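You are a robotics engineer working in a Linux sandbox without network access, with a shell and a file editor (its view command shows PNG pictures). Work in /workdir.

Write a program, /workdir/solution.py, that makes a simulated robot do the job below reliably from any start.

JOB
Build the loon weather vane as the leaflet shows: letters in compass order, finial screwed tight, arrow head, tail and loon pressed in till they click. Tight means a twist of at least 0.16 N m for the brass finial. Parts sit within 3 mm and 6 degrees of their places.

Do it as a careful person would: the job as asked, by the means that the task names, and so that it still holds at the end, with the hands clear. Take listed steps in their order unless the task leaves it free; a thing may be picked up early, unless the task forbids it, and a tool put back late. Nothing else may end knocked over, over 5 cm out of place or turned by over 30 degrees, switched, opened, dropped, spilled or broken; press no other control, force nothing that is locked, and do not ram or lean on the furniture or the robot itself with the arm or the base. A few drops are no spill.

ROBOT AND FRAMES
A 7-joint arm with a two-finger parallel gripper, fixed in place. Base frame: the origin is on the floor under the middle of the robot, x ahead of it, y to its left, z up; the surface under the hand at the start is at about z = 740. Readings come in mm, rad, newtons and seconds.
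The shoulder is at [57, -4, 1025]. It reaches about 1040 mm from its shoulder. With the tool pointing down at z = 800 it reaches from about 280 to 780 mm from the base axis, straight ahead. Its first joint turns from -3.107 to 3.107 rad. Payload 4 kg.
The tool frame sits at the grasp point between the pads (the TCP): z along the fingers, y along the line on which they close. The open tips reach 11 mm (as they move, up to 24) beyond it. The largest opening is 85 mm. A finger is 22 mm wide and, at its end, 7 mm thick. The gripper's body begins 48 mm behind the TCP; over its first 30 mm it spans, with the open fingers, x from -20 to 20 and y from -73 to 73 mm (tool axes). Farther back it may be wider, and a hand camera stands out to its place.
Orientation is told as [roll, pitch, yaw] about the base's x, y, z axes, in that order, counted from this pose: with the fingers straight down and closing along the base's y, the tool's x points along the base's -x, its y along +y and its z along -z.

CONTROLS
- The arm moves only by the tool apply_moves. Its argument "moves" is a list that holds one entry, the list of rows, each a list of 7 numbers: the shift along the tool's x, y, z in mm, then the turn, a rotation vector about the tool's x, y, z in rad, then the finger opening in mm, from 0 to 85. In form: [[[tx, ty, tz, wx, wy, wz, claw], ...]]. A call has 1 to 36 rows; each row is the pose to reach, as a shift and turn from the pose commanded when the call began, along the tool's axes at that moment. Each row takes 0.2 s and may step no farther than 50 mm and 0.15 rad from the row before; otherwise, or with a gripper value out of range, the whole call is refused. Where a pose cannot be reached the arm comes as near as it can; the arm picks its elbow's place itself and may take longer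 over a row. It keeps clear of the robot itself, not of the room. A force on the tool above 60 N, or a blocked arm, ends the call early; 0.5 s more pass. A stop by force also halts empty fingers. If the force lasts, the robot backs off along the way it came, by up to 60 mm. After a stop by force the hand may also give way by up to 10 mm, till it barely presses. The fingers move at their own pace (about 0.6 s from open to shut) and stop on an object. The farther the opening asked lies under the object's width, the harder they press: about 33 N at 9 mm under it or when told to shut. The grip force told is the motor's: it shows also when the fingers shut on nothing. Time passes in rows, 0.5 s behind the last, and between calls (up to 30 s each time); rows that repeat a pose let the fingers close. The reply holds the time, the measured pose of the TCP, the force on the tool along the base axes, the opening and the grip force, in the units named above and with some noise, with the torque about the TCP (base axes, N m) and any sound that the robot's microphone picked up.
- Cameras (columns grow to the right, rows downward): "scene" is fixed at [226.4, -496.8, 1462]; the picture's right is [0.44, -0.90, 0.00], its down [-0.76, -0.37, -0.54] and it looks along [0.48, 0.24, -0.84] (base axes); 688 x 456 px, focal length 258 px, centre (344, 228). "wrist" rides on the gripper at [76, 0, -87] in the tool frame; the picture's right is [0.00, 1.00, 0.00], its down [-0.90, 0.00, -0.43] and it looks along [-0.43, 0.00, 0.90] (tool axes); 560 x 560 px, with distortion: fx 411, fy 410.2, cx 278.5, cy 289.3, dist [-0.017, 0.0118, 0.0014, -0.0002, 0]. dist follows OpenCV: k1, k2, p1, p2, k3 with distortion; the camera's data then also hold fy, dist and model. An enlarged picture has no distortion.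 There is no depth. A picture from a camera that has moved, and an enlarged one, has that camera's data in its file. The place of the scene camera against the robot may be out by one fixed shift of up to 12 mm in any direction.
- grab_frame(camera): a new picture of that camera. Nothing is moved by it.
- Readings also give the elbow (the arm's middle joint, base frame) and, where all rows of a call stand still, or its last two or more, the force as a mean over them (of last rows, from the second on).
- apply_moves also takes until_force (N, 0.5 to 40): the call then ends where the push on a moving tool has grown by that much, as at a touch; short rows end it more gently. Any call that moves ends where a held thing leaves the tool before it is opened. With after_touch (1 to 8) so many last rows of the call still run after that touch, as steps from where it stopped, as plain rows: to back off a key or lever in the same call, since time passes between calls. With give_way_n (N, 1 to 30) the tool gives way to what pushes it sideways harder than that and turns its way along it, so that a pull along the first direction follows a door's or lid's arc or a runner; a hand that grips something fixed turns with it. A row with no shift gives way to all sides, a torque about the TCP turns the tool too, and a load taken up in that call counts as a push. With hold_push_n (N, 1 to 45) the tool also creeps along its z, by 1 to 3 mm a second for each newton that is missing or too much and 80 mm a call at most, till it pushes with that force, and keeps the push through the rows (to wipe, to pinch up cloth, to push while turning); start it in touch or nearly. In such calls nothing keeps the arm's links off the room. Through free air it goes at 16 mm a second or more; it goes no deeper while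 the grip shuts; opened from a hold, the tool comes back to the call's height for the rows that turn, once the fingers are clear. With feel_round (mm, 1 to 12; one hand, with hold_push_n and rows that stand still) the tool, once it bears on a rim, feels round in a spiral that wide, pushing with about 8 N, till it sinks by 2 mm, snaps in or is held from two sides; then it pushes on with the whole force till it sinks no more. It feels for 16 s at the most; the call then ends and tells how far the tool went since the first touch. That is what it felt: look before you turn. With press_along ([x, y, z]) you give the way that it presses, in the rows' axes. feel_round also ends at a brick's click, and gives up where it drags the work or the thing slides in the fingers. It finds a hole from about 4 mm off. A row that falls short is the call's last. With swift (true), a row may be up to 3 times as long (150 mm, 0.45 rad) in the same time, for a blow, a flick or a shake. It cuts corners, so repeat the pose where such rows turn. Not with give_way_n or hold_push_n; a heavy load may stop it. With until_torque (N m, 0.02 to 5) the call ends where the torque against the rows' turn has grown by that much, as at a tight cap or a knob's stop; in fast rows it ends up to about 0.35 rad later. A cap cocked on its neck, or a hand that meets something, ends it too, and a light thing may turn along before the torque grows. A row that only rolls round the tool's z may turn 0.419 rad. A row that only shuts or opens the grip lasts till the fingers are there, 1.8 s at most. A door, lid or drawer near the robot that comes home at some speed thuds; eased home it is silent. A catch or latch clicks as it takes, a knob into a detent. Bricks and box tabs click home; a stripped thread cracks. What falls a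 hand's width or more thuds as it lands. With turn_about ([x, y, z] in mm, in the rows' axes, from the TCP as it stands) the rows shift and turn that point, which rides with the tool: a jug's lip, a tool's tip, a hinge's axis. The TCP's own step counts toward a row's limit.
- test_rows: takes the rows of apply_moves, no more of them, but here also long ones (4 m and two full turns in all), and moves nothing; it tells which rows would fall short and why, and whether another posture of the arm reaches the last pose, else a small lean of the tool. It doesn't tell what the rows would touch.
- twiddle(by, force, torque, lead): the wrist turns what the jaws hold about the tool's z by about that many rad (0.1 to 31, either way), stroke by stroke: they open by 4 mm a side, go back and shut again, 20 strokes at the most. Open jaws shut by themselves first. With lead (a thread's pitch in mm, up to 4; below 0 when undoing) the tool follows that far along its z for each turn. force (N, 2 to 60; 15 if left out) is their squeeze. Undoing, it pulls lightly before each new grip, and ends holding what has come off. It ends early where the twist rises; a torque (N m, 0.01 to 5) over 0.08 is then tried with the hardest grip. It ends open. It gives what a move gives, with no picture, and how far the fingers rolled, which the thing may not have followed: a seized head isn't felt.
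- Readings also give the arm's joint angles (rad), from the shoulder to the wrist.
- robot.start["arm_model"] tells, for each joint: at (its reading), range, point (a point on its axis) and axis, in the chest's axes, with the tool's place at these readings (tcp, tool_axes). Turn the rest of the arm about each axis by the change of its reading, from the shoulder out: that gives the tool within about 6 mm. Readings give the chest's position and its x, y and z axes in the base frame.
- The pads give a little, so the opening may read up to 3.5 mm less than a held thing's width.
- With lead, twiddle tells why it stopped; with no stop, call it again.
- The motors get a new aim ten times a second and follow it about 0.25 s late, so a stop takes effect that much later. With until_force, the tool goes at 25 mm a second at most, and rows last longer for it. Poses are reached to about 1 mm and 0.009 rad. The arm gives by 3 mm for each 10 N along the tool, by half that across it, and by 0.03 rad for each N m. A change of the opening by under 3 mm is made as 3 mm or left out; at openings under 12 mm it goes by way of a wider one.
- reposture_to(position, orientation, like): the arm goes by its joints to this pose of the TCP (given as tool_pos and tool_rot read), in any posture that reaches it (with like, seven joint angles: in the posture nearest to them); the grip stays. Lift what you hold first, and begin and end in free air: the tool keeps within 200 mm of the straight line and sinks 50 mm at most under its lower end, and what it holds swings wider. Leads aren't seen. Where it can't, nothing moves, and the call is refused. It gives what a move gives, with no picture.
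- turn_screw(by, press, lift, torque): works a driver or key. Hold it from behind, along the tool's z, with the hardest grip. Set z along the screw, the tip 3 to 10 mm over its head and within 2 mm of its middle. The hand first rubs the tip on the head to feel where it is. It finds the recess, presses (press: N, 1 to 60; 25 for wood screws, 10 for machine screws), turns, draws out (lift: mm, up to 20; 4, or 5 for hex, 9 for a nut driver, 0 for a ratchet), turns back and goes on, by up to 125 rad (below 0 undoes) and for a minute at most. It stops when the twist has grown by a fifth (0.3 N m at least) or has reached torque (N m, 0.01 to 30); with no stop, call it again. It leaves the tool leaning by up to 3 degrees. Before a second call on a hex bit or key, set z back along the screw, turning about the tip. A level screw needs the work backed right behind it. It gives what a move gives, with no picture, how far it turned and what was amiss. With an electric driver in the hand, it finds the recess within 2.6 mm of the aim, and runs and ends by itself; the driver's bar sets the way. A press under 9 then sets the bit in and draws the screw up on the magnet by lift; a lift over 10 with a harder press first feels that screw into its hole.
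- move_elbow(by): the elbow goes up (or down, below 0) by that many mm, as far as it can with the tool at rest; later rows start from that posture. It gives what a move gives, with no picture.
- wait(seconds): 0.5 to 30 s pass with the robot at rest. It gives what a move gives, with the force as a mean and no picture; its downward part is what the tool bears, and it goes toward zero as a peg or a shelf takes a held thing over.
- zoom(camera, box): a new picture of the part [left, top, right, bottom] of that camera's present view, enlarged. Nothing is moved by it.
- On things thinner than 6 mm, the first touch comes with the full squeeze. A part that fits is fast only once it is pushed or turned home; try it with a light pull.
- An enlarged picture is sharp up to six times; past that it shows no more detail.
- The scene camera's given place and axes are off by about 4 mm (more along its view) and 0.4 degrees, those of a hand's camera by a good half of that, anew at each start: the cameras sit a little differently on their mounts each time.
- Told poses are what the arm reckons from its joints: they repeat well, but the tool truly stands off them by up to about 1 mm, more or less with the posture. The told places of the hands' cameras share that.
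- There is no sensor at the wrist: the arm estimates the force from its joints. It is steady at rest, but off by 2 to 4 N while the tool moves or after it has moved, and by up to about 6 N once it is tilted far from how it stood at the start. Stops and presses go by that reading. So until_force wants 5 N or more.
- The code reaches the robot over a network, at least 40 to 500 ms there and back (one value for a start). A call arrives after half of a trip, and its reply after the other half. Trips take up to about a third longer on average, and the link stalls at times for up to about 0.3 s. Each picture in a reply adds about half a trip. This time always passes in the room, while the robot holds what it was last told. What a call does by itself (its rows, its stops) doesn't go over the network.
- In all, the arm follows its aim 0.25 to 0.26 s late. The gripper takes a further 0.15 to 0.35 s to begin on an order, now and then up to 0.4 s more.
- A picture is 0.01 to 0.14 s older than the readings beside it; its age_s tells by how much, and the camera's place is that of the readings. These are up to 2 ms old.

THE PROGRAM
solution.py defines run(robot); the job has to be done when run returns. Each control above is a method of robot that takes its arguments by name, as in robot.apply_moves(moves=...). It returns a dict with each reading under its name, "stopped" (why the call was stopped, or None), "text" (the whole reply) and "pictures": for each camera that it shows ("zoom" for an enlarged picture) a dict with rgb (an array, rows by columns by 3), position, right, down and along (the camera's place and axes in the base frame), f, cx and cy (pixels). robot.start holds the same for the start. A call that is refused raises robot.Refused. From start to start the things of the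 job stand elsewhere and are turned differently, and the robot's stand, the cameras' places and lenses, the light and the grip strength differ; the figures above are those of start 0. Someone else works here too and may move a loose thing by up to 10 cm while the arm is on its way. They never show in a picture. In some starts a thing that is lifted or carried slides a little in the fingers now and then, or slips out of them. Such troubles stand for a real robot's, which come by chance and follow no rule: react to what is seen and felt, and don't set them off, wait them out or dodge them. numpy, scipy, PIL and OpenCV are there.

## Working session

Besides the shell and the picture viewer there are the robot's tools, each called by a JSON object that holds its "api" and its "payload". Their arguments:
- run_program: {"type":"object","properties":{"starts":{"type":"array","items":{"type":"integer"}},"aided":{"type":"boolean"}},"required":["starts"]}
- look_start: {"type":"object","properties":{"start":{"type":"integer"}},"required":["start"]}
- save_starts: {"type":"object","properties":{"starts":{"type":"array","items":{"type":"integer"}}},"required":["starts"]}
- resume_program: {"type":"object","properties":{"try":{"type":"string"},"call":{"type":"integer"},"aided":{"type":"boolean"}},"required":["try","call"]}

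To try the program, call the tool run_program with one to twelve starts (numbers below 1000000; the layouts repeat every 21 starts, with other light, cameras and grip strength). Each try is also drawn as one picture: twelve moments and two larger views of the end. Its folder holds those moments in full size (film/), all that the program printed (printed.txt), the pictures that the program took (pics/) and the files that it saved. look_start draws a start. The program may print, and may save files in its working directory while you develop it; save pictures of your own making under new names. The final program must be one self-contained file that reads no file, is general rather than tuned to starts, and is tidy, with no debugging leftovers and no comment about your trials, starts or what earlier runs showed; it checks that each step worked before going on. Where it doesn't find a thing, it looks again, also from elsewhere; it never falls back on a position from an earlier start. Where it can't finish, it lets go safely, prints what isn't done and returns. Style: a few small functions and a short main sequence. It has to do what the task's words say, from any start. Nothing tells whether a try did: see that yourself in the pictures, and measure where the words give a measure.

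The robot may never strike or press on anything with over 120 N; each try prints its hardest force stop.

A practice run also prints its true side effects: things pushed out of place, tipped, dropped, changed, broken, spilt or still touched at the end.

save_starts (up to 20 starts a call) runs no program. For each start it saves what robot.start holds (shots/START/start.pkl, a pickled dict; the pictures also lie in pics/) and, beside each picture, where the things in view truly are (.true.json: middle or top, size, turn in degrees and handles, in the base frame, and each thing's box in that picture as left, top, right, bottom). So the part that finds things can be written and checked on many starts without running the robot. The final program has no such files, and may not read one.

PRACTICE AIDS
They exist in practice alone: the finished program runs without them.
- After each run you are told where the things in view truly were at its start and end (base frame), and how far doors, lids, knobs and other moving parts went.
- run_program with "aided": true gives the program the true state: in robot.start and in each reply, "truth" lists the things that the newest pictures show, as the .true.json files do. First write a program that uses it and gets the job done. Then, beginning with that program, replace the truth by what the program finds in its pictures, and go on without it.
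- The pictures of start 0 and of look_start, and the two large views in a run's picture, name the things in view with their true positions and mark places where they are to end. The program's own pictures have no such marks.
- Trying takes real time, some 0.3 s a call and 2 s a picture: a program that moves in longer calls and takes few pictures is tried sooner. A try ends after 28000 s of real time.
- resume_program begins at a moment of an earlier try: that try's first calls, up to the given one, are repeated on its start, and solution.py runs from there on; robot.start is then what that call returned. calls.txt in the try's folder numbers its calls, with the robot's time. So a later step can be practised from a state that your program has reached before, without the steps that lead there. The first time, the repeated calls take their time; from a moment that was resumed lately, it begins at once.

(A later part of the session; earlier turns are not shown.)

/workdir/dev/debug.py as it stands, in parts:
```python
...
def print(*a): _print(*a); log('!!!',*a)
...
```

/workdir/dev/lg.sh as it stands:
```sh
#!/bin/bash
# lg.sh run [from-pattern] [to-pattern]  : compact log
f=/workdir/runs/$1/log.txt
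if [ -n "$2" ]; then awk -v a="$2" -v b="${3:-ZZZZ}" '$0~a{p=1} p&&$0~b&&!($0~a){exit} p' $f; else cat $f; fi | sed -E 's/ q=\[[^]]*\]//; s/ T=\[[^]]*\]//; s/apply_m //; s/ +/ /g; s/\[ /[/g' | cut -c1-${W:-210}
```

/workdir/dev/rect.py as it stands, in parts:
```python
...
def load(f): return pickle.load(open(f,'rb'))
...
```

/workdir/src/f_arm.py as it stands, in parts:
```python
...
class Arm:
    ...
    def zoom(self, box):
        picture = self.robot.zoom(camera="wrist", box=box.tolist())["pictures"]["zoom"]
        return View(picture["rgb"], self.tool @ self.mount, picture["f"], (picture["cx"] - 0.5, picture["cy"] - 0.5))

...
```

```bash
cd /workdir && W=200 dev/lg.sh 020_start2 | grep -v "match " | head -150
```

```text
#376 t=811 wait n=0 {'seconds': 0.5} p=[490.9 305. 1035.3] F=[-1.9 -0.5 -0.5] g=50.5/0.2 
===== tail cpu=2
PICK tail cost=1.47 at=[2.53 -0. 25.33] w=10 lean=7
#377 t=813 n=2 p=[490.9 305. 1035.2] F=[-1.9 -0.5 -0.5] g=24.3/0.0 
#378 t=821 n=36 p=[442.1 116.8 885.9] F=[-3.8 0.7 0.7] g=24.3/0.1 
 fit001 tail q=0.86 d=[-0.33 0.17 0. ] w=[0. -0. 0.84] at=[436.08 156.92 776. ] yaw=-81.6 true=[436.0, 158.0, 776.0] -82.0 0
#380 t=823 n=4 p=[441.2 121.9 845.9] F=[-2. 0.2 0.7] g=24.3/0.1 
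 fit002 tail q=0.84 d=[-0.34 0.49 -0. ] w=[0. -0. 0.01] at=[435.74 157.41 776. ] yaw=-81.6 true=[436.0, 158.0, 776.0] -82.0 0
#382 t=826 n=10 {'until_force': 10} p=[440.5 126.8 811.2] F=[-1.6 -0.3 0.3] g=24.3/0.1 
#383 t=828 n=2 p=[440.6 126.8 811.5] F=[-2. 0. 2.] g=9.9/26.8 
 fit003 tail q=0.75 d=[-0.26 0.08 0.11] w=[-0. -0.06 0.01] at=[436.32 157.23 775.83] yaw=-81.8 true=[436.0, 158.0, 776.0] -82.0 0
 held q=0.75 d=[-0.23 0.1 0.04] w=[-0. 0. 0.02] at=[436.32 157.28 775.93]
#385 t=830 n=6 p=[440.3 126.6 846.3] F=[-1.7 -0.2 -0.4] g=9.9/26.6 
 * in hand tail [26.93 0.21 39.06] tilt=0 yaw=-82.0 belief=[26.17 -0. 39.19]
#386 t=836 n=24 p=[622. 324.8 1021.3] F=[-2.8 -0.1 0. ] g=9.9/27.4 
 fit004 tail q=0.80 d=[0.12 -0.2 -1.16] w=[0.01 -1.76 -0.07] at=[651.54 329.64 985.94] yaw=-170.8 true=[652.0, 330.0, 986.0] -171.0 0
 held q=0.81 d=[-0.04 -0.2 0.03] w=[0.01 -0.01 -0.07] at=[652.46 329.9 985.7 ]
 fit005 shaft q=0.86 d=[0.31 0.04 0.05] w=[-0.05 1.66 0.08] at=[491.35 304.59 941.62] yaw=-171.3 true=[492.0, 305.0, 941.0] -171.0 0
#389 t=840 n=5 p=[621.1 324.1 1006.2] F=[-2.6 -0.9 -0.5] g=9.9/27.1 
 * in hand tail [26.37 -0.17 38.93] tilt=2 yaw=-172.0 belief=[26.13 -0.24 39.22]
 fit006 tail q=0.81 d=[0.1 -0.05 -0.43] w=[0. -0.34 -0.01] at=[652.48 328.94 971.86] yaw=-171.6 true=[653.0, 329.0, 972.0] -172.0 2
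 held q=0.80 d=[0.04 -0.05 -0.14] w=[0. 0. -0.02] at=[652.81 329.1 971.82]
#391 t=843 n=5 p=[615.6 364.1 1006.1] F=[-2.9 -2.1 -0.6] g=9.9/26.8 
 * in hand tail [25.74 -0.17 39.74] tilt=2 yaw=-172.0 belief=[26.17 -0.3 39.08]
#393 t=845 n=7 p=[627.5 284.3 1006.2] F=[-2.8 0.2 -0.8] g=9.9/26.9 
 * in hand tail [25.94 -1.02 39.88] tilt=2 yaw=-172.0 belief=[26.17 -0.3 39.08]
#395 t=847 n=5 p=[620.4 323.6 1006.1] F=[-2.6 -0.9 -0.5] g=9.9/27.6 
 * in hand tail [26.01 -0.71 39.79] tilt=2 yaw=-172.0 belief=[26.17 -0.3 39.08]
 fit007 shaft q=0.76 d=[-0.13 0.42 -0.03] w=[-0.16 0.31 -0.21] at=[491.45 305.07 941.54] yaw=-171.5 true=[492.0, 305.0, 941.0] -171.0 0
 fit008 tail q=0.82 d=[0.06 0.03 -0.25] w=[-0. -0.95 -0. ] at=[651.56 328.38 971.41] yaw=-171.6 true=[652.0, 330.0, 971.0] -172.0 2
 held q=0.81 d=[0.01 0.01 0.02] w=[-0. 0. -0.01] at=[652.12 328.59 971.71]
#397 t=850 n=4 p=[622.6 325.1 990.1] F=[-0.6 -0.7 -0.7] g=9.9/27.0 
 * in hand tail [26.09 -0.57 39.63] tilt=0 yaw=-172.0 belief=[26.18 -0.29 39.1 ]
#398 t=851 n=4 p=[622.6 325.1 990.2] F=[-0.6 -0.7 -0.7] g=9.9/26.5 
#399 t=853 n=4 p=[622.6 325.1 990.1] F=[-0.7 -0.7 -0.7] g=9.9/26.3 
#400 t=854 n=4 p=[622.5 324.2 990.7] F=[-1.3 0.3 0.6] g=9.9/27.0 
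#401 t=857 n=11 {'until_force': 8} p=[623.1 324.7 969. ] F=[-2.9 -0.6 2.1] g=9.9/26.7 
 * moved shaft [492.0, 305.0, 941.0] -171.0 0 -> [492.0, 305.0, 942.0] -171.0 2
 * moved ring [491.0, 306.0, 960.0] -28.0 0 -> [492.0, 305.0, 960.0] -29.0 2
 fit009 tail q=0.80 d=[0.01 -0.02 -0.13] w=[0. -0.06 0.01] at=[652.98 329.45 933.2 ] yaw=-171.1 true=[653.0, 330.0, 933.0] -171.0 1
 held q=0.80 d=[-0. -0.03 0.05] w=[0. 0.01 0.01] at=[653.2 329.6 933.12]
 GAP -3.3
#403 t=860 n=13 {'until_force': 12} p=[623.4 324.8 967.7] F=[-1.7 -1.1 3.9] g=9.9/27.1 stopped in row 9: the force on the tool changed by as much as was asked; the commanded pose now lies on the row's
 * in hand tail [25.68 -0.55 39.88] tilt=2 yaw=-171.0 belief=[26.18 -0.31 39.14]
#404 t=862 wait n=0 {'seconds': 0.6} p=[623.4 324.8 967.7] F=[-1.9 -1.2 3.8] g=9.9/26.4 
#405 t=863 n=4 p=[623.3 324.6 968. ] F=[0.6 -0.3 2.1] g=9.9/26.8 
#406 t=865 n=2 p=[623. 324.4 967.5] F=[-2. -1.1 1.1] g=19.4/0.1 
#407 t=867 n=6 p=[618.2 323.7 1007.1] F=[-1.3 -1.4 0. ] g=19.4/0.1 
 fit010 tail q=0.93 d=[-0.26 2.93 -3.41] w=[-0.07 0.05 1.57] at=[652.87 332.23 933.24] yaw=-169.9 true=[652.0, 333.0, 932.0] -170.0 2
===== loon cpu=8
PICK loon cost=0.56 at=[-0. -0. 33.] w=12 lean=0
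#409 t=869 n=2 p=[618.2 323.7 1007.1] F=[-1.3 -1.5 0.1] g=25.8/0.0 
#410 t=874 n=21 p=[450.8 45.4 892.2] F=[-1. -1.2 -0.8] g=25.8/0.0 
 fit011 loon q=0.89 d=[0.59 0.22 0. ] w=[-0. -0. 0.17] at=[452.22 44.24 804.5 ] yaw=-81.9 true=[452.0, 45.0, 804.0] -82.0 0
#412 t=876 n=4 p=[451.8 45.6 854. ] F=[-3. -0.7 -0.6] g=25.8/0.1 
 fit012 loon q=0.87 d=[-0.05 0.18 0. ] w=[-0. 0. 0.1] at=[452.17 44.42 804.5 ] yaw=-81.8 true=[452.0, 45.0, 804.0] -82.0 0
#414 t=879 n=11 {'until_force': 10} p=[452.4 45.6 819.2] F=[-2.3 0.7 0.5] g=25.8/0.0 
#415 t=881 n=2 p=[452.5 45.7 819.3] F=[-2.1 0.8 0.5] g=12.2/27.5 
 fit013 loon q=0.84 d=[-0.45 -0.05 0.19] w=[-0.01 -0.51 0.03] at=[452.75 44.02 804.33] yaw=-81.8 true=[452.0, 45.0, 805.0] -82.0 0
 held q=0.83 d=[-0.34 -0.06 0.12] w=[-0.01 -0. 0.03] at=[452.72 44.16 804.38]
#417 t=883 n=6 p=[452.7 45.5 854.2] F=[-1.9 -0.5 -0.7] g=12.2/27.0 
 * in hand loon [-0.49 0.16 15.2 ] tilt=0 yaw=-82.0 belief=[-1.17 -0. 14.8 ]
#418 t=889 n=26 p=[417.7 293.6 1031.1] F=[-1.8 -0.8 -0.8] g=12.2/26.8 
 fit014 loon q=0.82 d=[-0.13 -0. 0.06] w=[0. -0.43 -0. ] at=[415.96 293.4 1016.14] yaw=-171.5 true=[416.0, 294.0, 1016.0] -171.0 0
 held q=0.80 d=[-0.06 -0. 0.03] w=[0. -0.01 0. ] at=[416.39 293.41 1016.28]
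 fit015 shaft q=0.88 d=[0. 0.03 -0.03] w=[0. -2.73 0.98] at=[491.65 304.64 941.53] yaw=-170.5 true=[492.0, 305.0, 942.0] -170.0 2
#421 t=894 n=5 p=[419.5 292.6 1013.4] F=[-2.3 0.4 -2.3] g=12.2/27.0 
 * in hand loon [-0.68 -0.64 14.45] tilt=3 yaw=-171.0 belief=[-1.24 -0. 14.83]
 fit016 loon q=0.81 d=[0.02 0.01 -0.03] w=[0.01 -0.8 -0.01] at=[417.17 292.27 998.6 ] yaw=-170.6 true=[418.0, 293.0, 999.0] -171.0 3
 held q=0.79 d=[0.07 0.01 -0.02] w=[0. -0.01 -0. ] at=[417.61 292.28 998.67]
#423 t=896 n=5 p=[413. 332.2 1013.3] F=[-2.1 -0.5 -0.4] g=12.2/26.2 
 * in hand loon [-1.22 -0.13 15.38] tilt=3 yaw=-171.0 belief=[-1.17 0.01 14.81]
#425 t=899 n=7 p=[426.4 253.6 1013.8] F=[-2.2 0.1 -0.1] g=12.2/27.0 
 * in hand loon [-1.55 -0.79 14.9 ] tilt=3 yaw=-171.0 belief=[-1.17 0.01 14.81]
#427 t=901 n=5 p=[419.7 291.8 1013.2] F=[-2.8 -0.6 -0.2] g=12.2/26.8 
 * in hand loon [-0.92 -0.47 14.27] tilt=3 yaw=-171.0 belief=[-1.17 0.01 14.81]
 fit017 shaft q=0.65 d=[-0.19 -0.3 -0.03] w=[0.17 -2.44 0.17] at=[491.79 305. 941.53] yaw=-170.3 true=[492.0, 305.0, 942.0] -170.0 2
 fit018 loon q=0.81 d=[-0.15 0. 0.05] w=[0. -0.69 -0. ] at=[417.28 291.45 998.34] yaw=-170.6 true=[418.0, 292.0, 998.0] -171.0 3
 held q=0.80 d=[-0.07 0.01 0.03] w=[0. -0.01 0. ] at=[417.73 291.46 998.45]
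#429 t=904 n=4 p=[419.8 292.7 1001.8] F=[-2.4 0.2 -1.2] g=12.2/26.5 
 * in hand loon [-0.96 -0.61 14.87] tilt=3 yaw=-170.0 belief=[-1.24 0.01 14.84]
#430 t=906 n=11 {'until_force': 8} p=[419.5 293.4 981.3] F=[-3.4 -1.4 3.6] g=12.2/27.0 
 * moved tail [652.0, 333.0, 932.0] -170.0 2 -> [653.0, 332.0, 939.0] -170.0 1
 fit019 loon q=0.82 d=[-0.01 0.01 -0.01] w=[0.01 -0.6 -0.01] at=[417.26 293. 966.45] yaw=-170.6 true=[418.0, 293.0, 967.0] -171.0 2
 held q=0.80 d=[0.04 0.01 -0. ] w=[0. -0.01 -0.01] at=[417.68 293.01 966.53]
 GAP -2.7
#432 t=909 n=13 {'until_force': 12} p=[418.9 293.3 980.1] F=[-3.8 -1.2 4.8] g=12.2/26.6 stopped in row 8: the force on the tool changed by as much as was asked; the commanded pose now lies on the row'
 * in hand loon [-1.45 -0.04 15.15] tilt=0 yaw=-171.0 belief=[-1.21 0.03 14.83]
#433 t=910 wait n=0 {'seconds': 0.6} p=[419.5 293.1 980.5] F=[-4.8 -0.6 3.9] g=12.2/27.2 
 * moved shaft [492.0, 305.0, 942.0] -171.0 2 -> [492.0, 305.0, 941.0] -171.0 0
 * moved ring [492.0, 305.0, 960.0] -29.0 2 -> [492.0, 305.0, 960.0] -27.0 0
#434 t=912 n=4 p=[419.5 293.1 980.5] F=[-3.5 -0.5 2.8] g=12.2/26.7 
#435 t=913 n=2 p=[419.3 293.2 979.5] F=[-2. -0.2 0.3] g=21.3/0.0 
 * moved tail [653.0, 332.0, 939.0] -170.0 1 -> [653.0, 332.0, 935.0] -170.0 1
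#436 t=915 n=6 p=[421.6 293.6 1019.5] F=[-2.7 1.1 -0.4] g=21.3/0.0 
 fit020 loon q=0.84 d=[-0.75 -0.13 -1.24] w=[0.09 0.02 -0.29] at=[417.21 292.35 968.01] yaw=-170.6 true=[417.0, 293.0, 968.0] -171.0 1
===== head cpu=15
PICK head cost=1.77 at=[-0. -0. 25.49] w=10 lean=0
#438 t=918 n=2 p=[421.6 293.6 1019.6] F=[-2.7 1.1 -0.4] g=23.9/0.1 
#439 t=923 n=24 p=[462.7 -48.9 887.1] F=[-1. 0.5 -0.2] g=23.9/0.1 
 fit021 head q=0.81 d=[1.51 -0.27 0. ] w=[0. -0. -2.8] at=[467.97 -66.5 777.38] yaw=-81.9 true=[468.0, -66.0, 777.0] -82.0 3
#441 t=925 n=4 p=[465.8 -47.2 847.2] F=[-1.7 0. 2.3] g=23.9/0.0 
 fit022 head q=0.84 d=[0.15 0.02 0. ] w=[0. 0. 0.04] at=[468.12 -66.48 777.38] yaw=-81.9 true=[468.0, -66.0, 777.0] -82.0 3
#443 t=928 n=11 {'until_force': 10} p=[465.7 -45.1 812. ] F=[-1.9 -0.6 0.8] g=23.9/0.1 
#444 t=930 n=2 p=[465.8 -45.2 812.1] F=[-1.8 -0.6 1.1] g=9.9/27.0 
 fit023 head q=0.70 d=[0.2 0.02 -0.77] w=[0.01 0.86 0.01] at=[468.92 -65.85 777.84] yaw=-81.7 true=[469.0, -66.0, 777.0] -82.0 3
 held q=0.66 d=[-0.1 0.02 -0.19] w=[0.01 0. 0.01] at=[469.01 -66.46 777.57]
#446 t=932 n=6 p=[465.1 -44.6 846.5] F=[-2. -0.6 -0.3] g=9.9/27.2 
 * in hand head [-23.33 -0.32 33.35] tilt=3 yaw=-82.0 belief=[-23.13 0. 33.58]
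#447 t=938 n=25 p=[360.1 283. 1026.7] F=[-2.6 0.5 0.1] g=9.9/27.0 
 fit024 head q=0.70 d=[-1. 0.09 1.35] w=[0. 0.26 0. ] at=[335.07 278.42 992.8 ] yaw=-170.4 true=[335.0, 279.0, 994.0] -170.0 2
 held q=0.68 d=[0.02 0.03 0.02] w=[0.01 -0.02 -0. ] at=[336.1 278.68 994.01]
 fit025 shaft q=0.91 d=[-0.26 -0.03 0.01] w=[-0.02 -0.81 -0.37] at=[491.9 304.74 941.57] yaw=-170.7 true=[492.0, 305.0, 942.0] -171.0 1
#450 t=941 n=5 p=[359.4 282.6 1005. ] F=[-2.1 1. 1.2] g=9.9/27.0 
 * in hand head [-23.57 -0.35 34.07] tilt=1 yaw=-170.0 belief=[-23.12 0.03 33.59]
 fit026 head q=0.77 d=[-3.52 -0.04 3.77] w=[0. 0.17 0.01] at=[332.99 278.14 967.83] yaw=-170.4 true=[336.0, 279.0, 971.0] -170.0 1
 held q=0.77 d=[-3.52 -0.04 3.77] w=[0. 0.17 0.01] at=[333.09 278.17 967.65]
#452 t=944 n=5 p=[352.6 322.6 1003.7] F=[-2.3 -0.9 0.7] g=9.9/26.6 
 * in hand head [-23.77 -0.39 33.77] tilt=1 yaw=-170.0 belief=[-26.57 -0.02 37.43]
#454 t=946 n=7 p=[365.4 243. 1005.4] F=[-2.2 1.3 1.3] g=9.9/26.5 
 * in hand head [-23.64 0.04 33.47] tilt=1 yaw=-170.0 belief=[-26.57 -0.02 37.43]
#456 t=948 n=5 p=[359.9 282.9 1005. ] F=[-2.2 -0.7 0.8] g=9.9/26.4 
 * in hand head [-24.11 -0.14 34.07] tilt=1 yaw=-170.0 belief=[-26.57 -0.02 37.43]
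 fit027 shaft q=0.72 d=[-0.2 -0.4 0.03] w=[0.18 -1.02 -0.03] at=[491.78 305.1 941.59] yaw=-170.7 true=[492.0, 305.0, 942.0] -171.0 1
 fit028 head q=0.77 d=[-0. 0. 0.07] w=[-0. -0.04 0.01] at=[333.47 278.44 967.79] yaw=-170.4 true=[336.0, 279.0, 971.0] -170.0 1
 held q=0.77 d=[0. -0.01 0.04] w=[0. -0.01 0.01] at=[333.58 278.49 967.61]
#458 t=950 n=4 p=[362.2 283.5 997.7] F=[-3.7 -2. 0.3] g=9.9/27.3 
 * in hand head [-23.8 -0.6 34.16] tilt=1 yaw=-171.0 belief=[-26.58 -0.04 37.47]
#459 t=952 n=4 p=[362.1 284.5 997.1] F=[-3.7 -2. 1.1] g=9.9/26.9 
 * moved loon [417.0, 293.0, 968.0] -171.0 1 -> [417.0, 293.0, 966.0] -171.0 0
 * moved tail [653.0, 332.0, 935.0] -170.0 1 -> [653.0, 330.0, 937.0] -171.0 0
#460 t=954 n=4 p=[362. 284.1 996.9] F=[-5.5 -1.9 0.2] g=9.9/26.9 
#461 t=955 n=4 p=[362. 284.1 996.9] F=[-5.5 -1.9 0.2] g=9.9/26.7 
#462 t=957 n=11 {'until_force': 8} p=[362.1 283.9 987.3] F=[-6.1 -1. 1.2] g=9.9/26.5 stopped in row 6: the force on the tool changed by as much as was asked; the commanded pose now lies on the row's l
 * moved tail [653.0, 330.0, 937.0] -171.0 0 -> [653.0, 331.0, 941.0] -171.0 1
#463 t=958 wait n=0 {'seconds': 0.6} p=[362.1 283.8 987.5] F=[-9.6 -1.7 1.6] g=9.9/26.7 
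 fit029 head q=0.78 d=[-2.65 -0.02 3.39] w=[0. -1.81 0.03] at=[331.7 278.74 948.23] yaw=-170.6 true=[338.0, 280.0, 955.0] -171.0 2
 held q=0.78 d=[-2.65 -0.02 3.39] w=[0. -1.81 0.03] at=[331.79 278.76 948.04]
 GAP 4.8
#465 t=961 n=7 {'until_force': 20} p=[362.6 283.7 1004.4] F=[-5. -0.4 -1.2] g=9.9/27.0 
 * moved shaft [492.0, 305.0, 941.0] -171.0 0 -> [492.0, 305.0, 942.0] -171.0 2
 * moved ring [492.0, 305.0, 960.0] -27.0 0 -> [492.0, 305.0, 960.0] -27.0 2
 * in hand head [-24.4 -0.42 33.74] tilt=2 yaw=-171.0 belief=[-30.01 -0.07 40.01]
 * moved loon [417.0, 293.0, 966.0] -171.0 0 -> [418.0, 293.0, 970.0] -171.0 2
 * moved tail [653.0, 331.0, 941.0] -171.0 1 -> [652.0, 332.0, 931.0] -170.0 2
#466 t=963 n=5 p=[366.2 284.6 1032.4] F=[-2.4 -0.4 -0.5] g=9.9/26.6 
 fit030 head q=0.72 d=[3.18 -0. -2.98] w=[0. -0.9 0. ] at=[340.08 280.22 995.39] yaw=-170.6 true=[343.0, 281.0, 999.0] -171.0 1
 held q=0.72 d=[3.18 -0. -2.98] w=[0. -0.9 0. ] at=[340.17 280.24 995.2 ]
 fit031 shaft q=0.81 d=[-0.09 -0.16 0. ] w=[0.05 0.05 0.46] at=[491.71 304.84 941.57] yaw=-170.3 true=[492.0, 305.0, 942.0] -170.0 2
#469 t=966 n=5 p=[361.3 283.2 1010.5] F=[-4. -0.9 9. ] g=9.9/26.9 
```

```bash
cd /workdir && W=170 dev/lg.sh 020_start2 "#469 " | grep -v "match " | grep -E "^ *\*|!!!|GAP|=====|held|thud|stopped" | head -60; python - <<'E'
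import cv2,numpy as np
fs=['f022_head','f023_head','f024_head','f026_head','f029_head']
ims=[cv2.resize(cv2.imread(f'runs/020_start2/{f}.jpg')[:,130:430],(400,746),interpolation=cv2.INTER_CUBIC) for f in fs]
cv2.imwrite('/tmp/m.png',np.concatenate(ims,1))
E
```

```text
 * in hand head [-24.48 -0.56 33.14] tilt=1 yaw=-170.0 belief=[-27.27 -0.08 36.55]
 * moved loon [418.0, 293.0, 970.0] -171.0 2 -> [416.0, 293.0, 963.0] -171.0 3
 * moved tail [652.0, 332.0, 931.0] -170.0 2 -> [653.0, 332.0, 946.0] -170.0 3
 held q=0.78 d=[-0.1 -0.04 -0.08] w=[0. 0.02 0. ] at=[336.42 279.12 972.49]
 * moved shaft [492.0, 305.0, 942.0] -171.0 2 -> [492.0, 305.0, 942.0] 171.0 2
 * in hand head [-24.21 -0.29 33.14] tilt=0 yaw=-170.0 belief=[-27.37 -0.12 36.48]
 * moved loon [416.0, 293.0, 963.0] -171.0 3 -> [418.0, 317.0, 969.0] 171.0 2
 * moved tail [653.0, 332.0, 946.0] -170.0 3 -> [653.0, 279.0, 931.0] 171.0 2
 * in hand head [-24.08 -0.21 33.31] tilt=1 yaw=-170.0 belief=[-27.37 -0.12 36.48]
 * in hand head [-24.52 -0.38 32.9 ] tilt=1 yaw=-170.0 belief=[-27.37 -0.12 36.48]
!!! Setback: the shaft isn't where it was
===== survey 60
 * in hand head [-23.76 0.03 32.99] tilt=44 yaw=-138.0 belief=[-27.37 -0.12 36.48]
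 * in hand head [-24.1 -0.36 32.9 ] tilt=37 yaw=-164.0 belief=[-27.37 -0.12 36.48]
 * in hand head [-24.35 0.2 33. ] tilt=38 yaw=162.0 belief=[-27.37 -0.12 36.48]
 * in hand head [-24.72 -0.35 32.77] tilt=39 yaw=-145.0 belief=[-27.37 -0.12 36.48]
===== head cpu=32
 * in hand head [-24.66 0.45 32.59] tilt=2 yaw=171.0 belief=[-27.37 -0.12 36.48]
 held q=0.72 d=[-0.17 0.12 -0.04] w=[-0.01 0.01 -0.02] at=[336.3 329.85 994.09]
 * in hand head [-24.61 -0.06 33.08] tilt=2 yaw=170.0 belief=[-27.53 0.02 36.45]
 held q=0.81 d=[0. 0.06 0.1 ] w=[-0. 0.01 -0. ] at=[335.14 330.32 974.5 ]
 * moved shaft [492.0, 305.0, 942.0] 171.0 2 -> [492.0, 305.0, 942.0] 158.0 2
 * in hand head [-24.42 0.52 33.48] tilt=2 yaw=170.0 belief=[-27.52 0.08 36.55]
 * moved loon [418.0, 317.0, 969.0] 171.0 2 -> [422.0, 333.0, 969.0] 158.0 2
 * moved tail [653.0, 279.0, 931.0] 171.0 2 -> [643.0, 245.0, 932.0] 159.0 2
 * in hand head [-24.41 -0.09 32.78] tilt=2 yaw=170.0 belief=[-27.52 0.08 36.55]
 * in hand head [-24.18 -0.53 32.88] tilt=2 yaw=170.0 belief=[-27.52 0.08 36.55]
!!! Setback: the shaft isn't where it was
#528 t=1033 n=19 {'until_force': 6} p=[594.6 -220. 789.5] F=[-2.6 0.3 0.7] g=9.9/27.1 stopped in row 12: the force on the tool changed by as much as was asked; the comman
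===== survey -60
===== survey 30
===== survey -30
 * moved shaft [492.0, 305.0, 942.0] 158.0 2 -> [492.0, 305.0, 942.0] -171.0 2
 * moved loon [422.0, 333.0, 969.0] 158.0 2 -> [417.0, 294.0, 969.0] -171.0 2
 * moved tail [643.0, 245.0, 932.0] 159.0 2 -> [653.0, 330.0, 932.0] -171.0 2
===== head cpu=76
!!! Setback: can't find the head
===== survey 30
===== survey -30
===== survey 0
===== head cpu=110
!!! Setback: can't find the head
===== survey -30
===== survey 0
===== survey 60
===== head cpu=142
!!! Setback: can't find the head
===== survey 0
===== survey 60
===== survey -60
===== head cpu=175
!!! Setback: can't find the head
===== survey 60
===== survey -60
===== survey 30
===== head cpu=207
!!! Setback: can't find the head
===== survey -60
===== survey 30
===== survey -30
```

View /tmp/m.png

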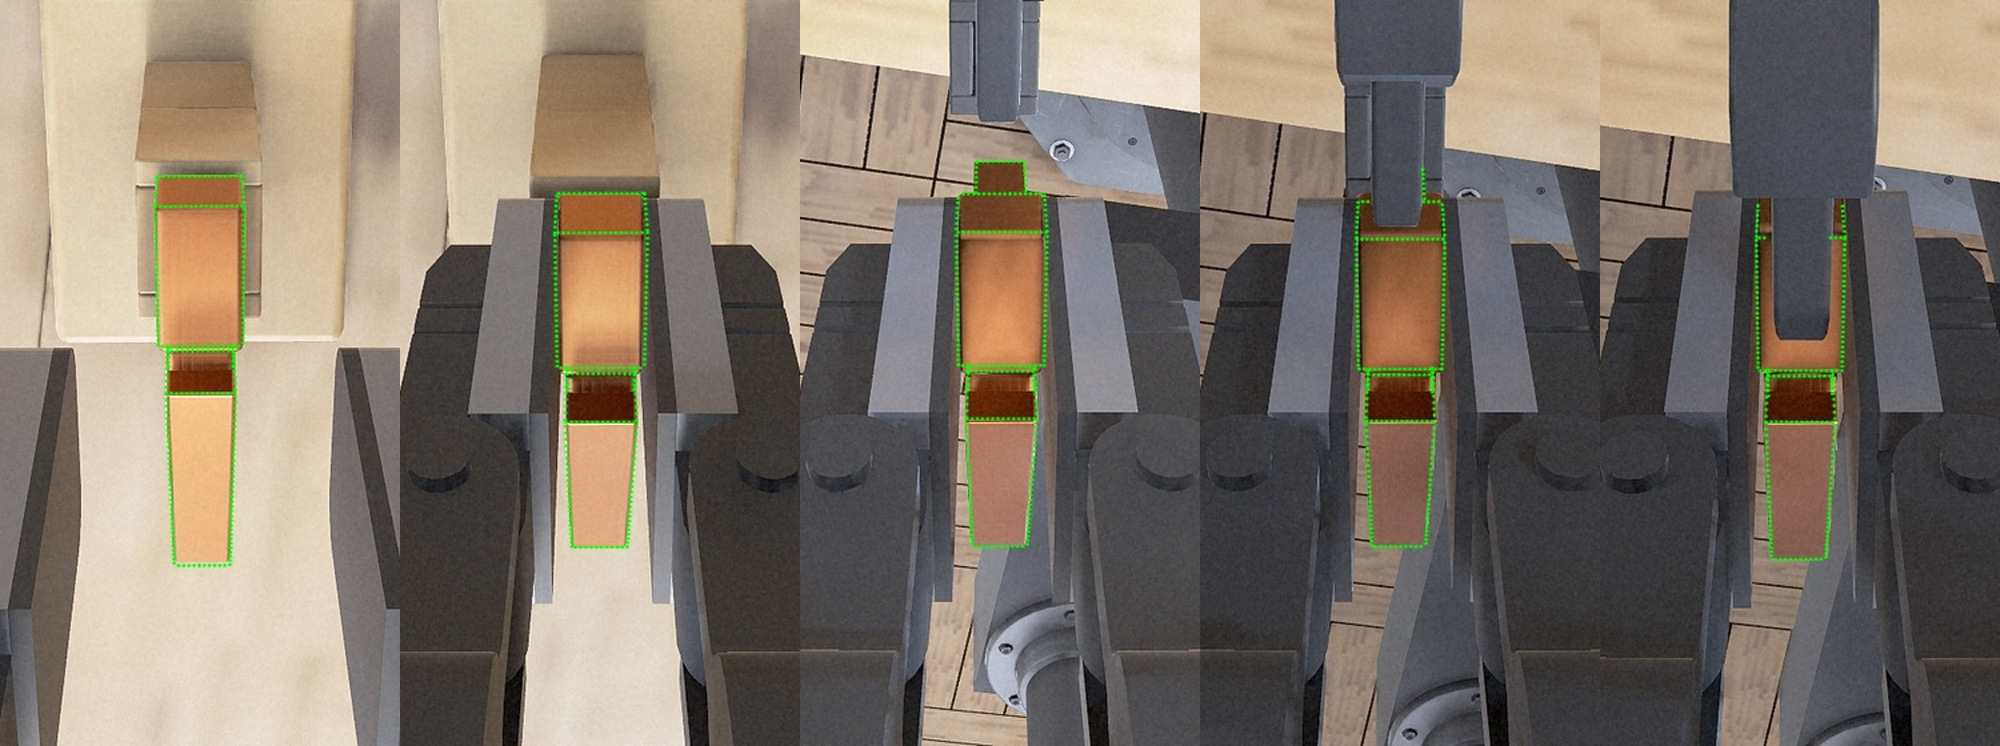

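```bash
cd /workdir && W=220 dev/lg.sh 020_start2 "#526 " | head -14;  W=220 dev/lg.sh 020_start2 "#526 " | grep "match head" | head; ls v | head -80; ls runs/020_start2/pics | wc -l; ls runs/020_start2/film
```

```text
#526 t=1022 n=5 p=[361.5 325.7 1011.1] F=[-2.3 0.3 -0.7] g=9.9/27.2 
 * in hand head [-24.18 -0.53 32.88] tilt=2 yaw=170.0 belief=[-27.52 0.08 36.55]
 fit038 shaft q=0.17 d=[-2.53 -0.06 -0. ] w=[-0.01 2.7 -3.85] at=[494.15 304.32 941.56] yaw=166.9 true=[492.0, 305.0, 942.0] 158.0 2
!!! Setback: the shaft isn't where it was
#527 t=1030 n=29 p=[596.3 -218.6 816.3] F=[-1.7 -0.5 -0.6] g=9.9/26.7 
#528 t=1033 n=19 {'until_force': 6} p=[594.6 -220. 789.5] F=[-2.6 0.3 0.7] g=9.9/27.1 stopped in row 12: the force on the tool changed by as much as was asked; the commanded pose now lies on the row's line, as far along 
#529 t=1034 wait n=0 {'seconds': 0.6} p=[594.6 -220. 789.5] F=[-2.6 0.1 0.7] g=9.9/27.1 
#530 t=1035 n=2 p=[594.7 -220. 789.5] F=[-2.5 0.1 0.6] g=18.6/0.1 
#531 t=1037 n=6 p=[606.3 -219.9 827.3] F=[-2.5 -1.4 0.1] g=18.6/0.0 
#532 t=1041 n=13 p=[614.8 -230.5 1149.3] F=[-4. -1.3 -0.1] g=18.6/0.0 
#533 t=1042 n=4 p=[611.5 -229.7 1160.7] F=[-2.6 -0.4 1.3] g=18.6/0.2 
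===== survey -60
#534 t=1046 n=15 p=[359.5 -234.4 1189.2] F=[-1.6 -1.7 2.5] g=18.6/0.0 
#543 t=1051 n=10 p=[441.2 9.8 1190.9] F=[-2.2 -1. 1.6] g=18.6/0.1 
 match head [(0.13, [730.0, 347.0, 777.0], -180), (0.13, [727.0, 352.0, 777.0], -3), (0.1, [582.0, -212.0, 777.0], -159)]
 match head [(0.14, [581.0, -218.0, 777.0], -172), (0.1, [580.0, -219.0, 777.0], 1), (0.09, [579.0, -226.0, 745.0], -143)]
 match head [(0.13, [575.0, -220.0, 777.0], -179), (0.12, [569.0, -220.0, 777.0], 1), (0.12, [725.0, 310.0, 777.0], 170)]
 match head [(0.12, [584.0, -218.0, 777.0], -174), (0.1, [581.0, -218.0, 777.0], 3), (0.09, [590.0, -223.0, 745.0], -6)]
 match head [(0.11, [581.0, -219.0, 777.0], 9), (0.09, [580.0, -232.0, 745.0], 27), (0.09, [580.0, -225.0, 745.0], -144)]
 match head [(0.13, [584.0, -219.0, 777.0], -177), (0.11, [581.0, -219.0, 777.0], 1), (0.09, [578.0, -226.0, 745.0], -147)]
 match head [(0.11, [581.0, -219.0, 777.0], 10), (0.08, [572.0, -220.0, 777.0], -173), (0.08, [590.0, -225.0, 745.0], -6)]
 match head [(0.14, [580.0, -219.0, 777.0], -176), (0.14, [581.0, -219.0, 777.0], 3), (0.09, [578.0, -226.0, 745.0], -144)]
 match head [(0.15, [570.0, -217.0, 777.0], -170), (0.1, [580.0, -215.0, 777.0], -4), (0.09, [586.0, -232.0, 745.0], 24)]
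 match head [(0.13, [580.0, -219.0, 777.0], -176), (0.11, [581.0, -219.0, 777.0], 3), (0.11, [579.0, -225.0, 745.0], -143)]
a.png
b.png
c.png
head.png
m.png
m1.png
m2.png
sc0.png
sc12.png
sc18.png
sc6.png
tail.png
w2.png
w7.png
ws.png
2198
00_490s.png
01_545s.png
02_691s.png
03_836s.png
04_928s.png
05_1033s.png
06_1147s.png
07_1272s.png
08_1421s.png
09_1665s.png
10_1846s.png
11_2002s.png
```

View /workdir/runs/020_start2/film.png

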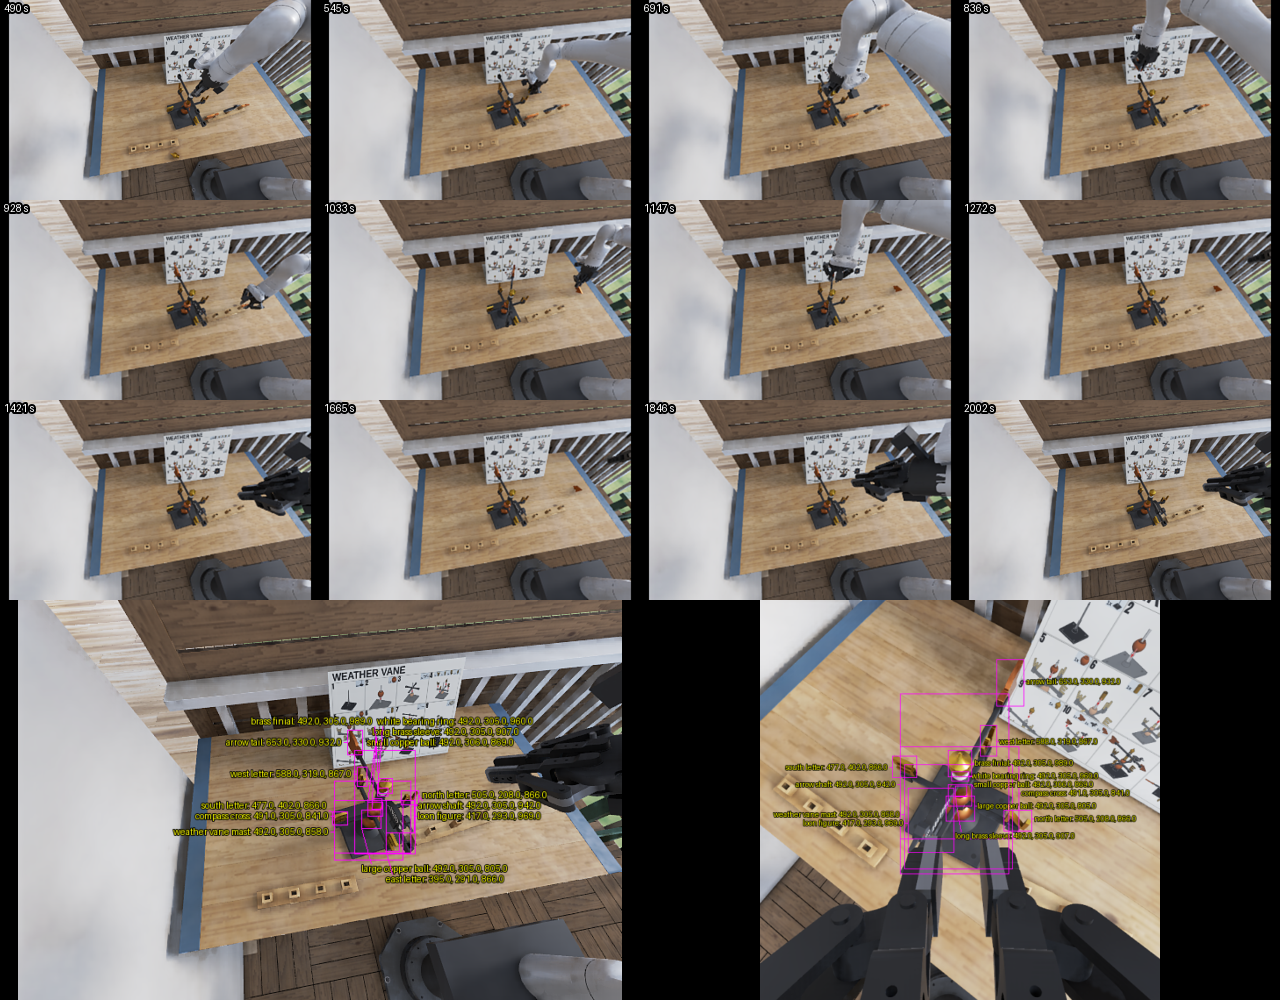

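```bash
cd /workdir && cat dev/leaf.py; ls /tmp/*.png | head; ls runs/002_start1/pics | head -40; ls runs/003_start2/pics | head -30
```

```text
from lib import *
board=apply(shift(0,-95,1)@turn('x',-0.47),box(420,2,0,297))
sh=Shape([board,box(420,193,0,2)])
tb=Shape([box(715,1240,-1,0),apply(shift(0,598,0),box(715,44,-1,0)),apply(shift(0,-598,0),box(715,44,-1,0))])
ims=[]
for st,c,yaw,tc in ((0,(857,-173),-93,(650,-205)),(2,(821,154),-90,(595,240))):
    s=load(f'../shots/{st}/start.pkl'); pic=s['pictures']['scene']; v=view_of(dict(pic=pic))
    P=shift(*c,740)@turn('z',np.radians(yaw)); P,q=fit(sh,P,[v],[20,20,0,0,0,0.01]); print(P[:3,3],q)
    im=overlay(v,sh,P,2)
    P,q=fit(tb,shift(*tc,740),[v],[30,30,0,0,0,0.02]); print(P[:3,3],q,yaw_of(P))
    ims.append(overlay(v,tb,P,2,img=im))
d=load('../runs/004_start2/leaf.pkl'); v=view_of(d); ims.append(overlay(v,sh,shift(821,154,740)@turn('z',-PI/2)))
d=load('../runs/006_start0/hand0.pkl'); v=view_of(d); P,q=fit(sh,shift(857,-173,740)@turn('z',np.radians(-93)),[v],[20,20,0,0,0,0.01]); ims.append(overlay(v,sh,P))
save('../v/m.png',[ims[0][:700,200:1150],ims[1][:800,250:1376]]+ims[2:],2)
/tmp/m.png
000_scene.json
000_scene.png
000_wrist.json
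000_wrist.png
000_scene.json
000_scene.png
000_wrist.json
000_wrist.png
001_zoom.json
001_zoom.png
002_zoom.json
002_zoom.png
003_zoom.json
003_zoom.png
004_zoom.json
004_zoom.png
005_zoom.json
005_zoom.png
```

```bash
cd /workdir/dev && python - <<'E'
from lib import *
d=load('../runs/004_start2/leaf.pkl'); print(d['pic']['rgb'].shape)
import glob
fs=sorted(glob.glob('../runs/003_start2/pics/*zoom.png'))+sorted(glob.glob('../runs/004_start2/pics/*zoom.png')); print(len(fs))
ims=[cv2.resize(cv2.imread(f),(280,280)) for f in fs[:35]]; ims+=[ims[0]*0]*(-len(ims)%7)
for i,(im,f) in enumerate(zip(ims,fs)): cv2.putText(im,f[8:11]+f[-13:-9],(2,16),0,.6,(0,0,255),2)
cv2.imwrite('/tmp/m.png',np.concatenate([np.concatenate(ims[i:i+7],1) for i in range(0,len(ims),7)]))
E
```

```text
(560, 560, 3)
21
```

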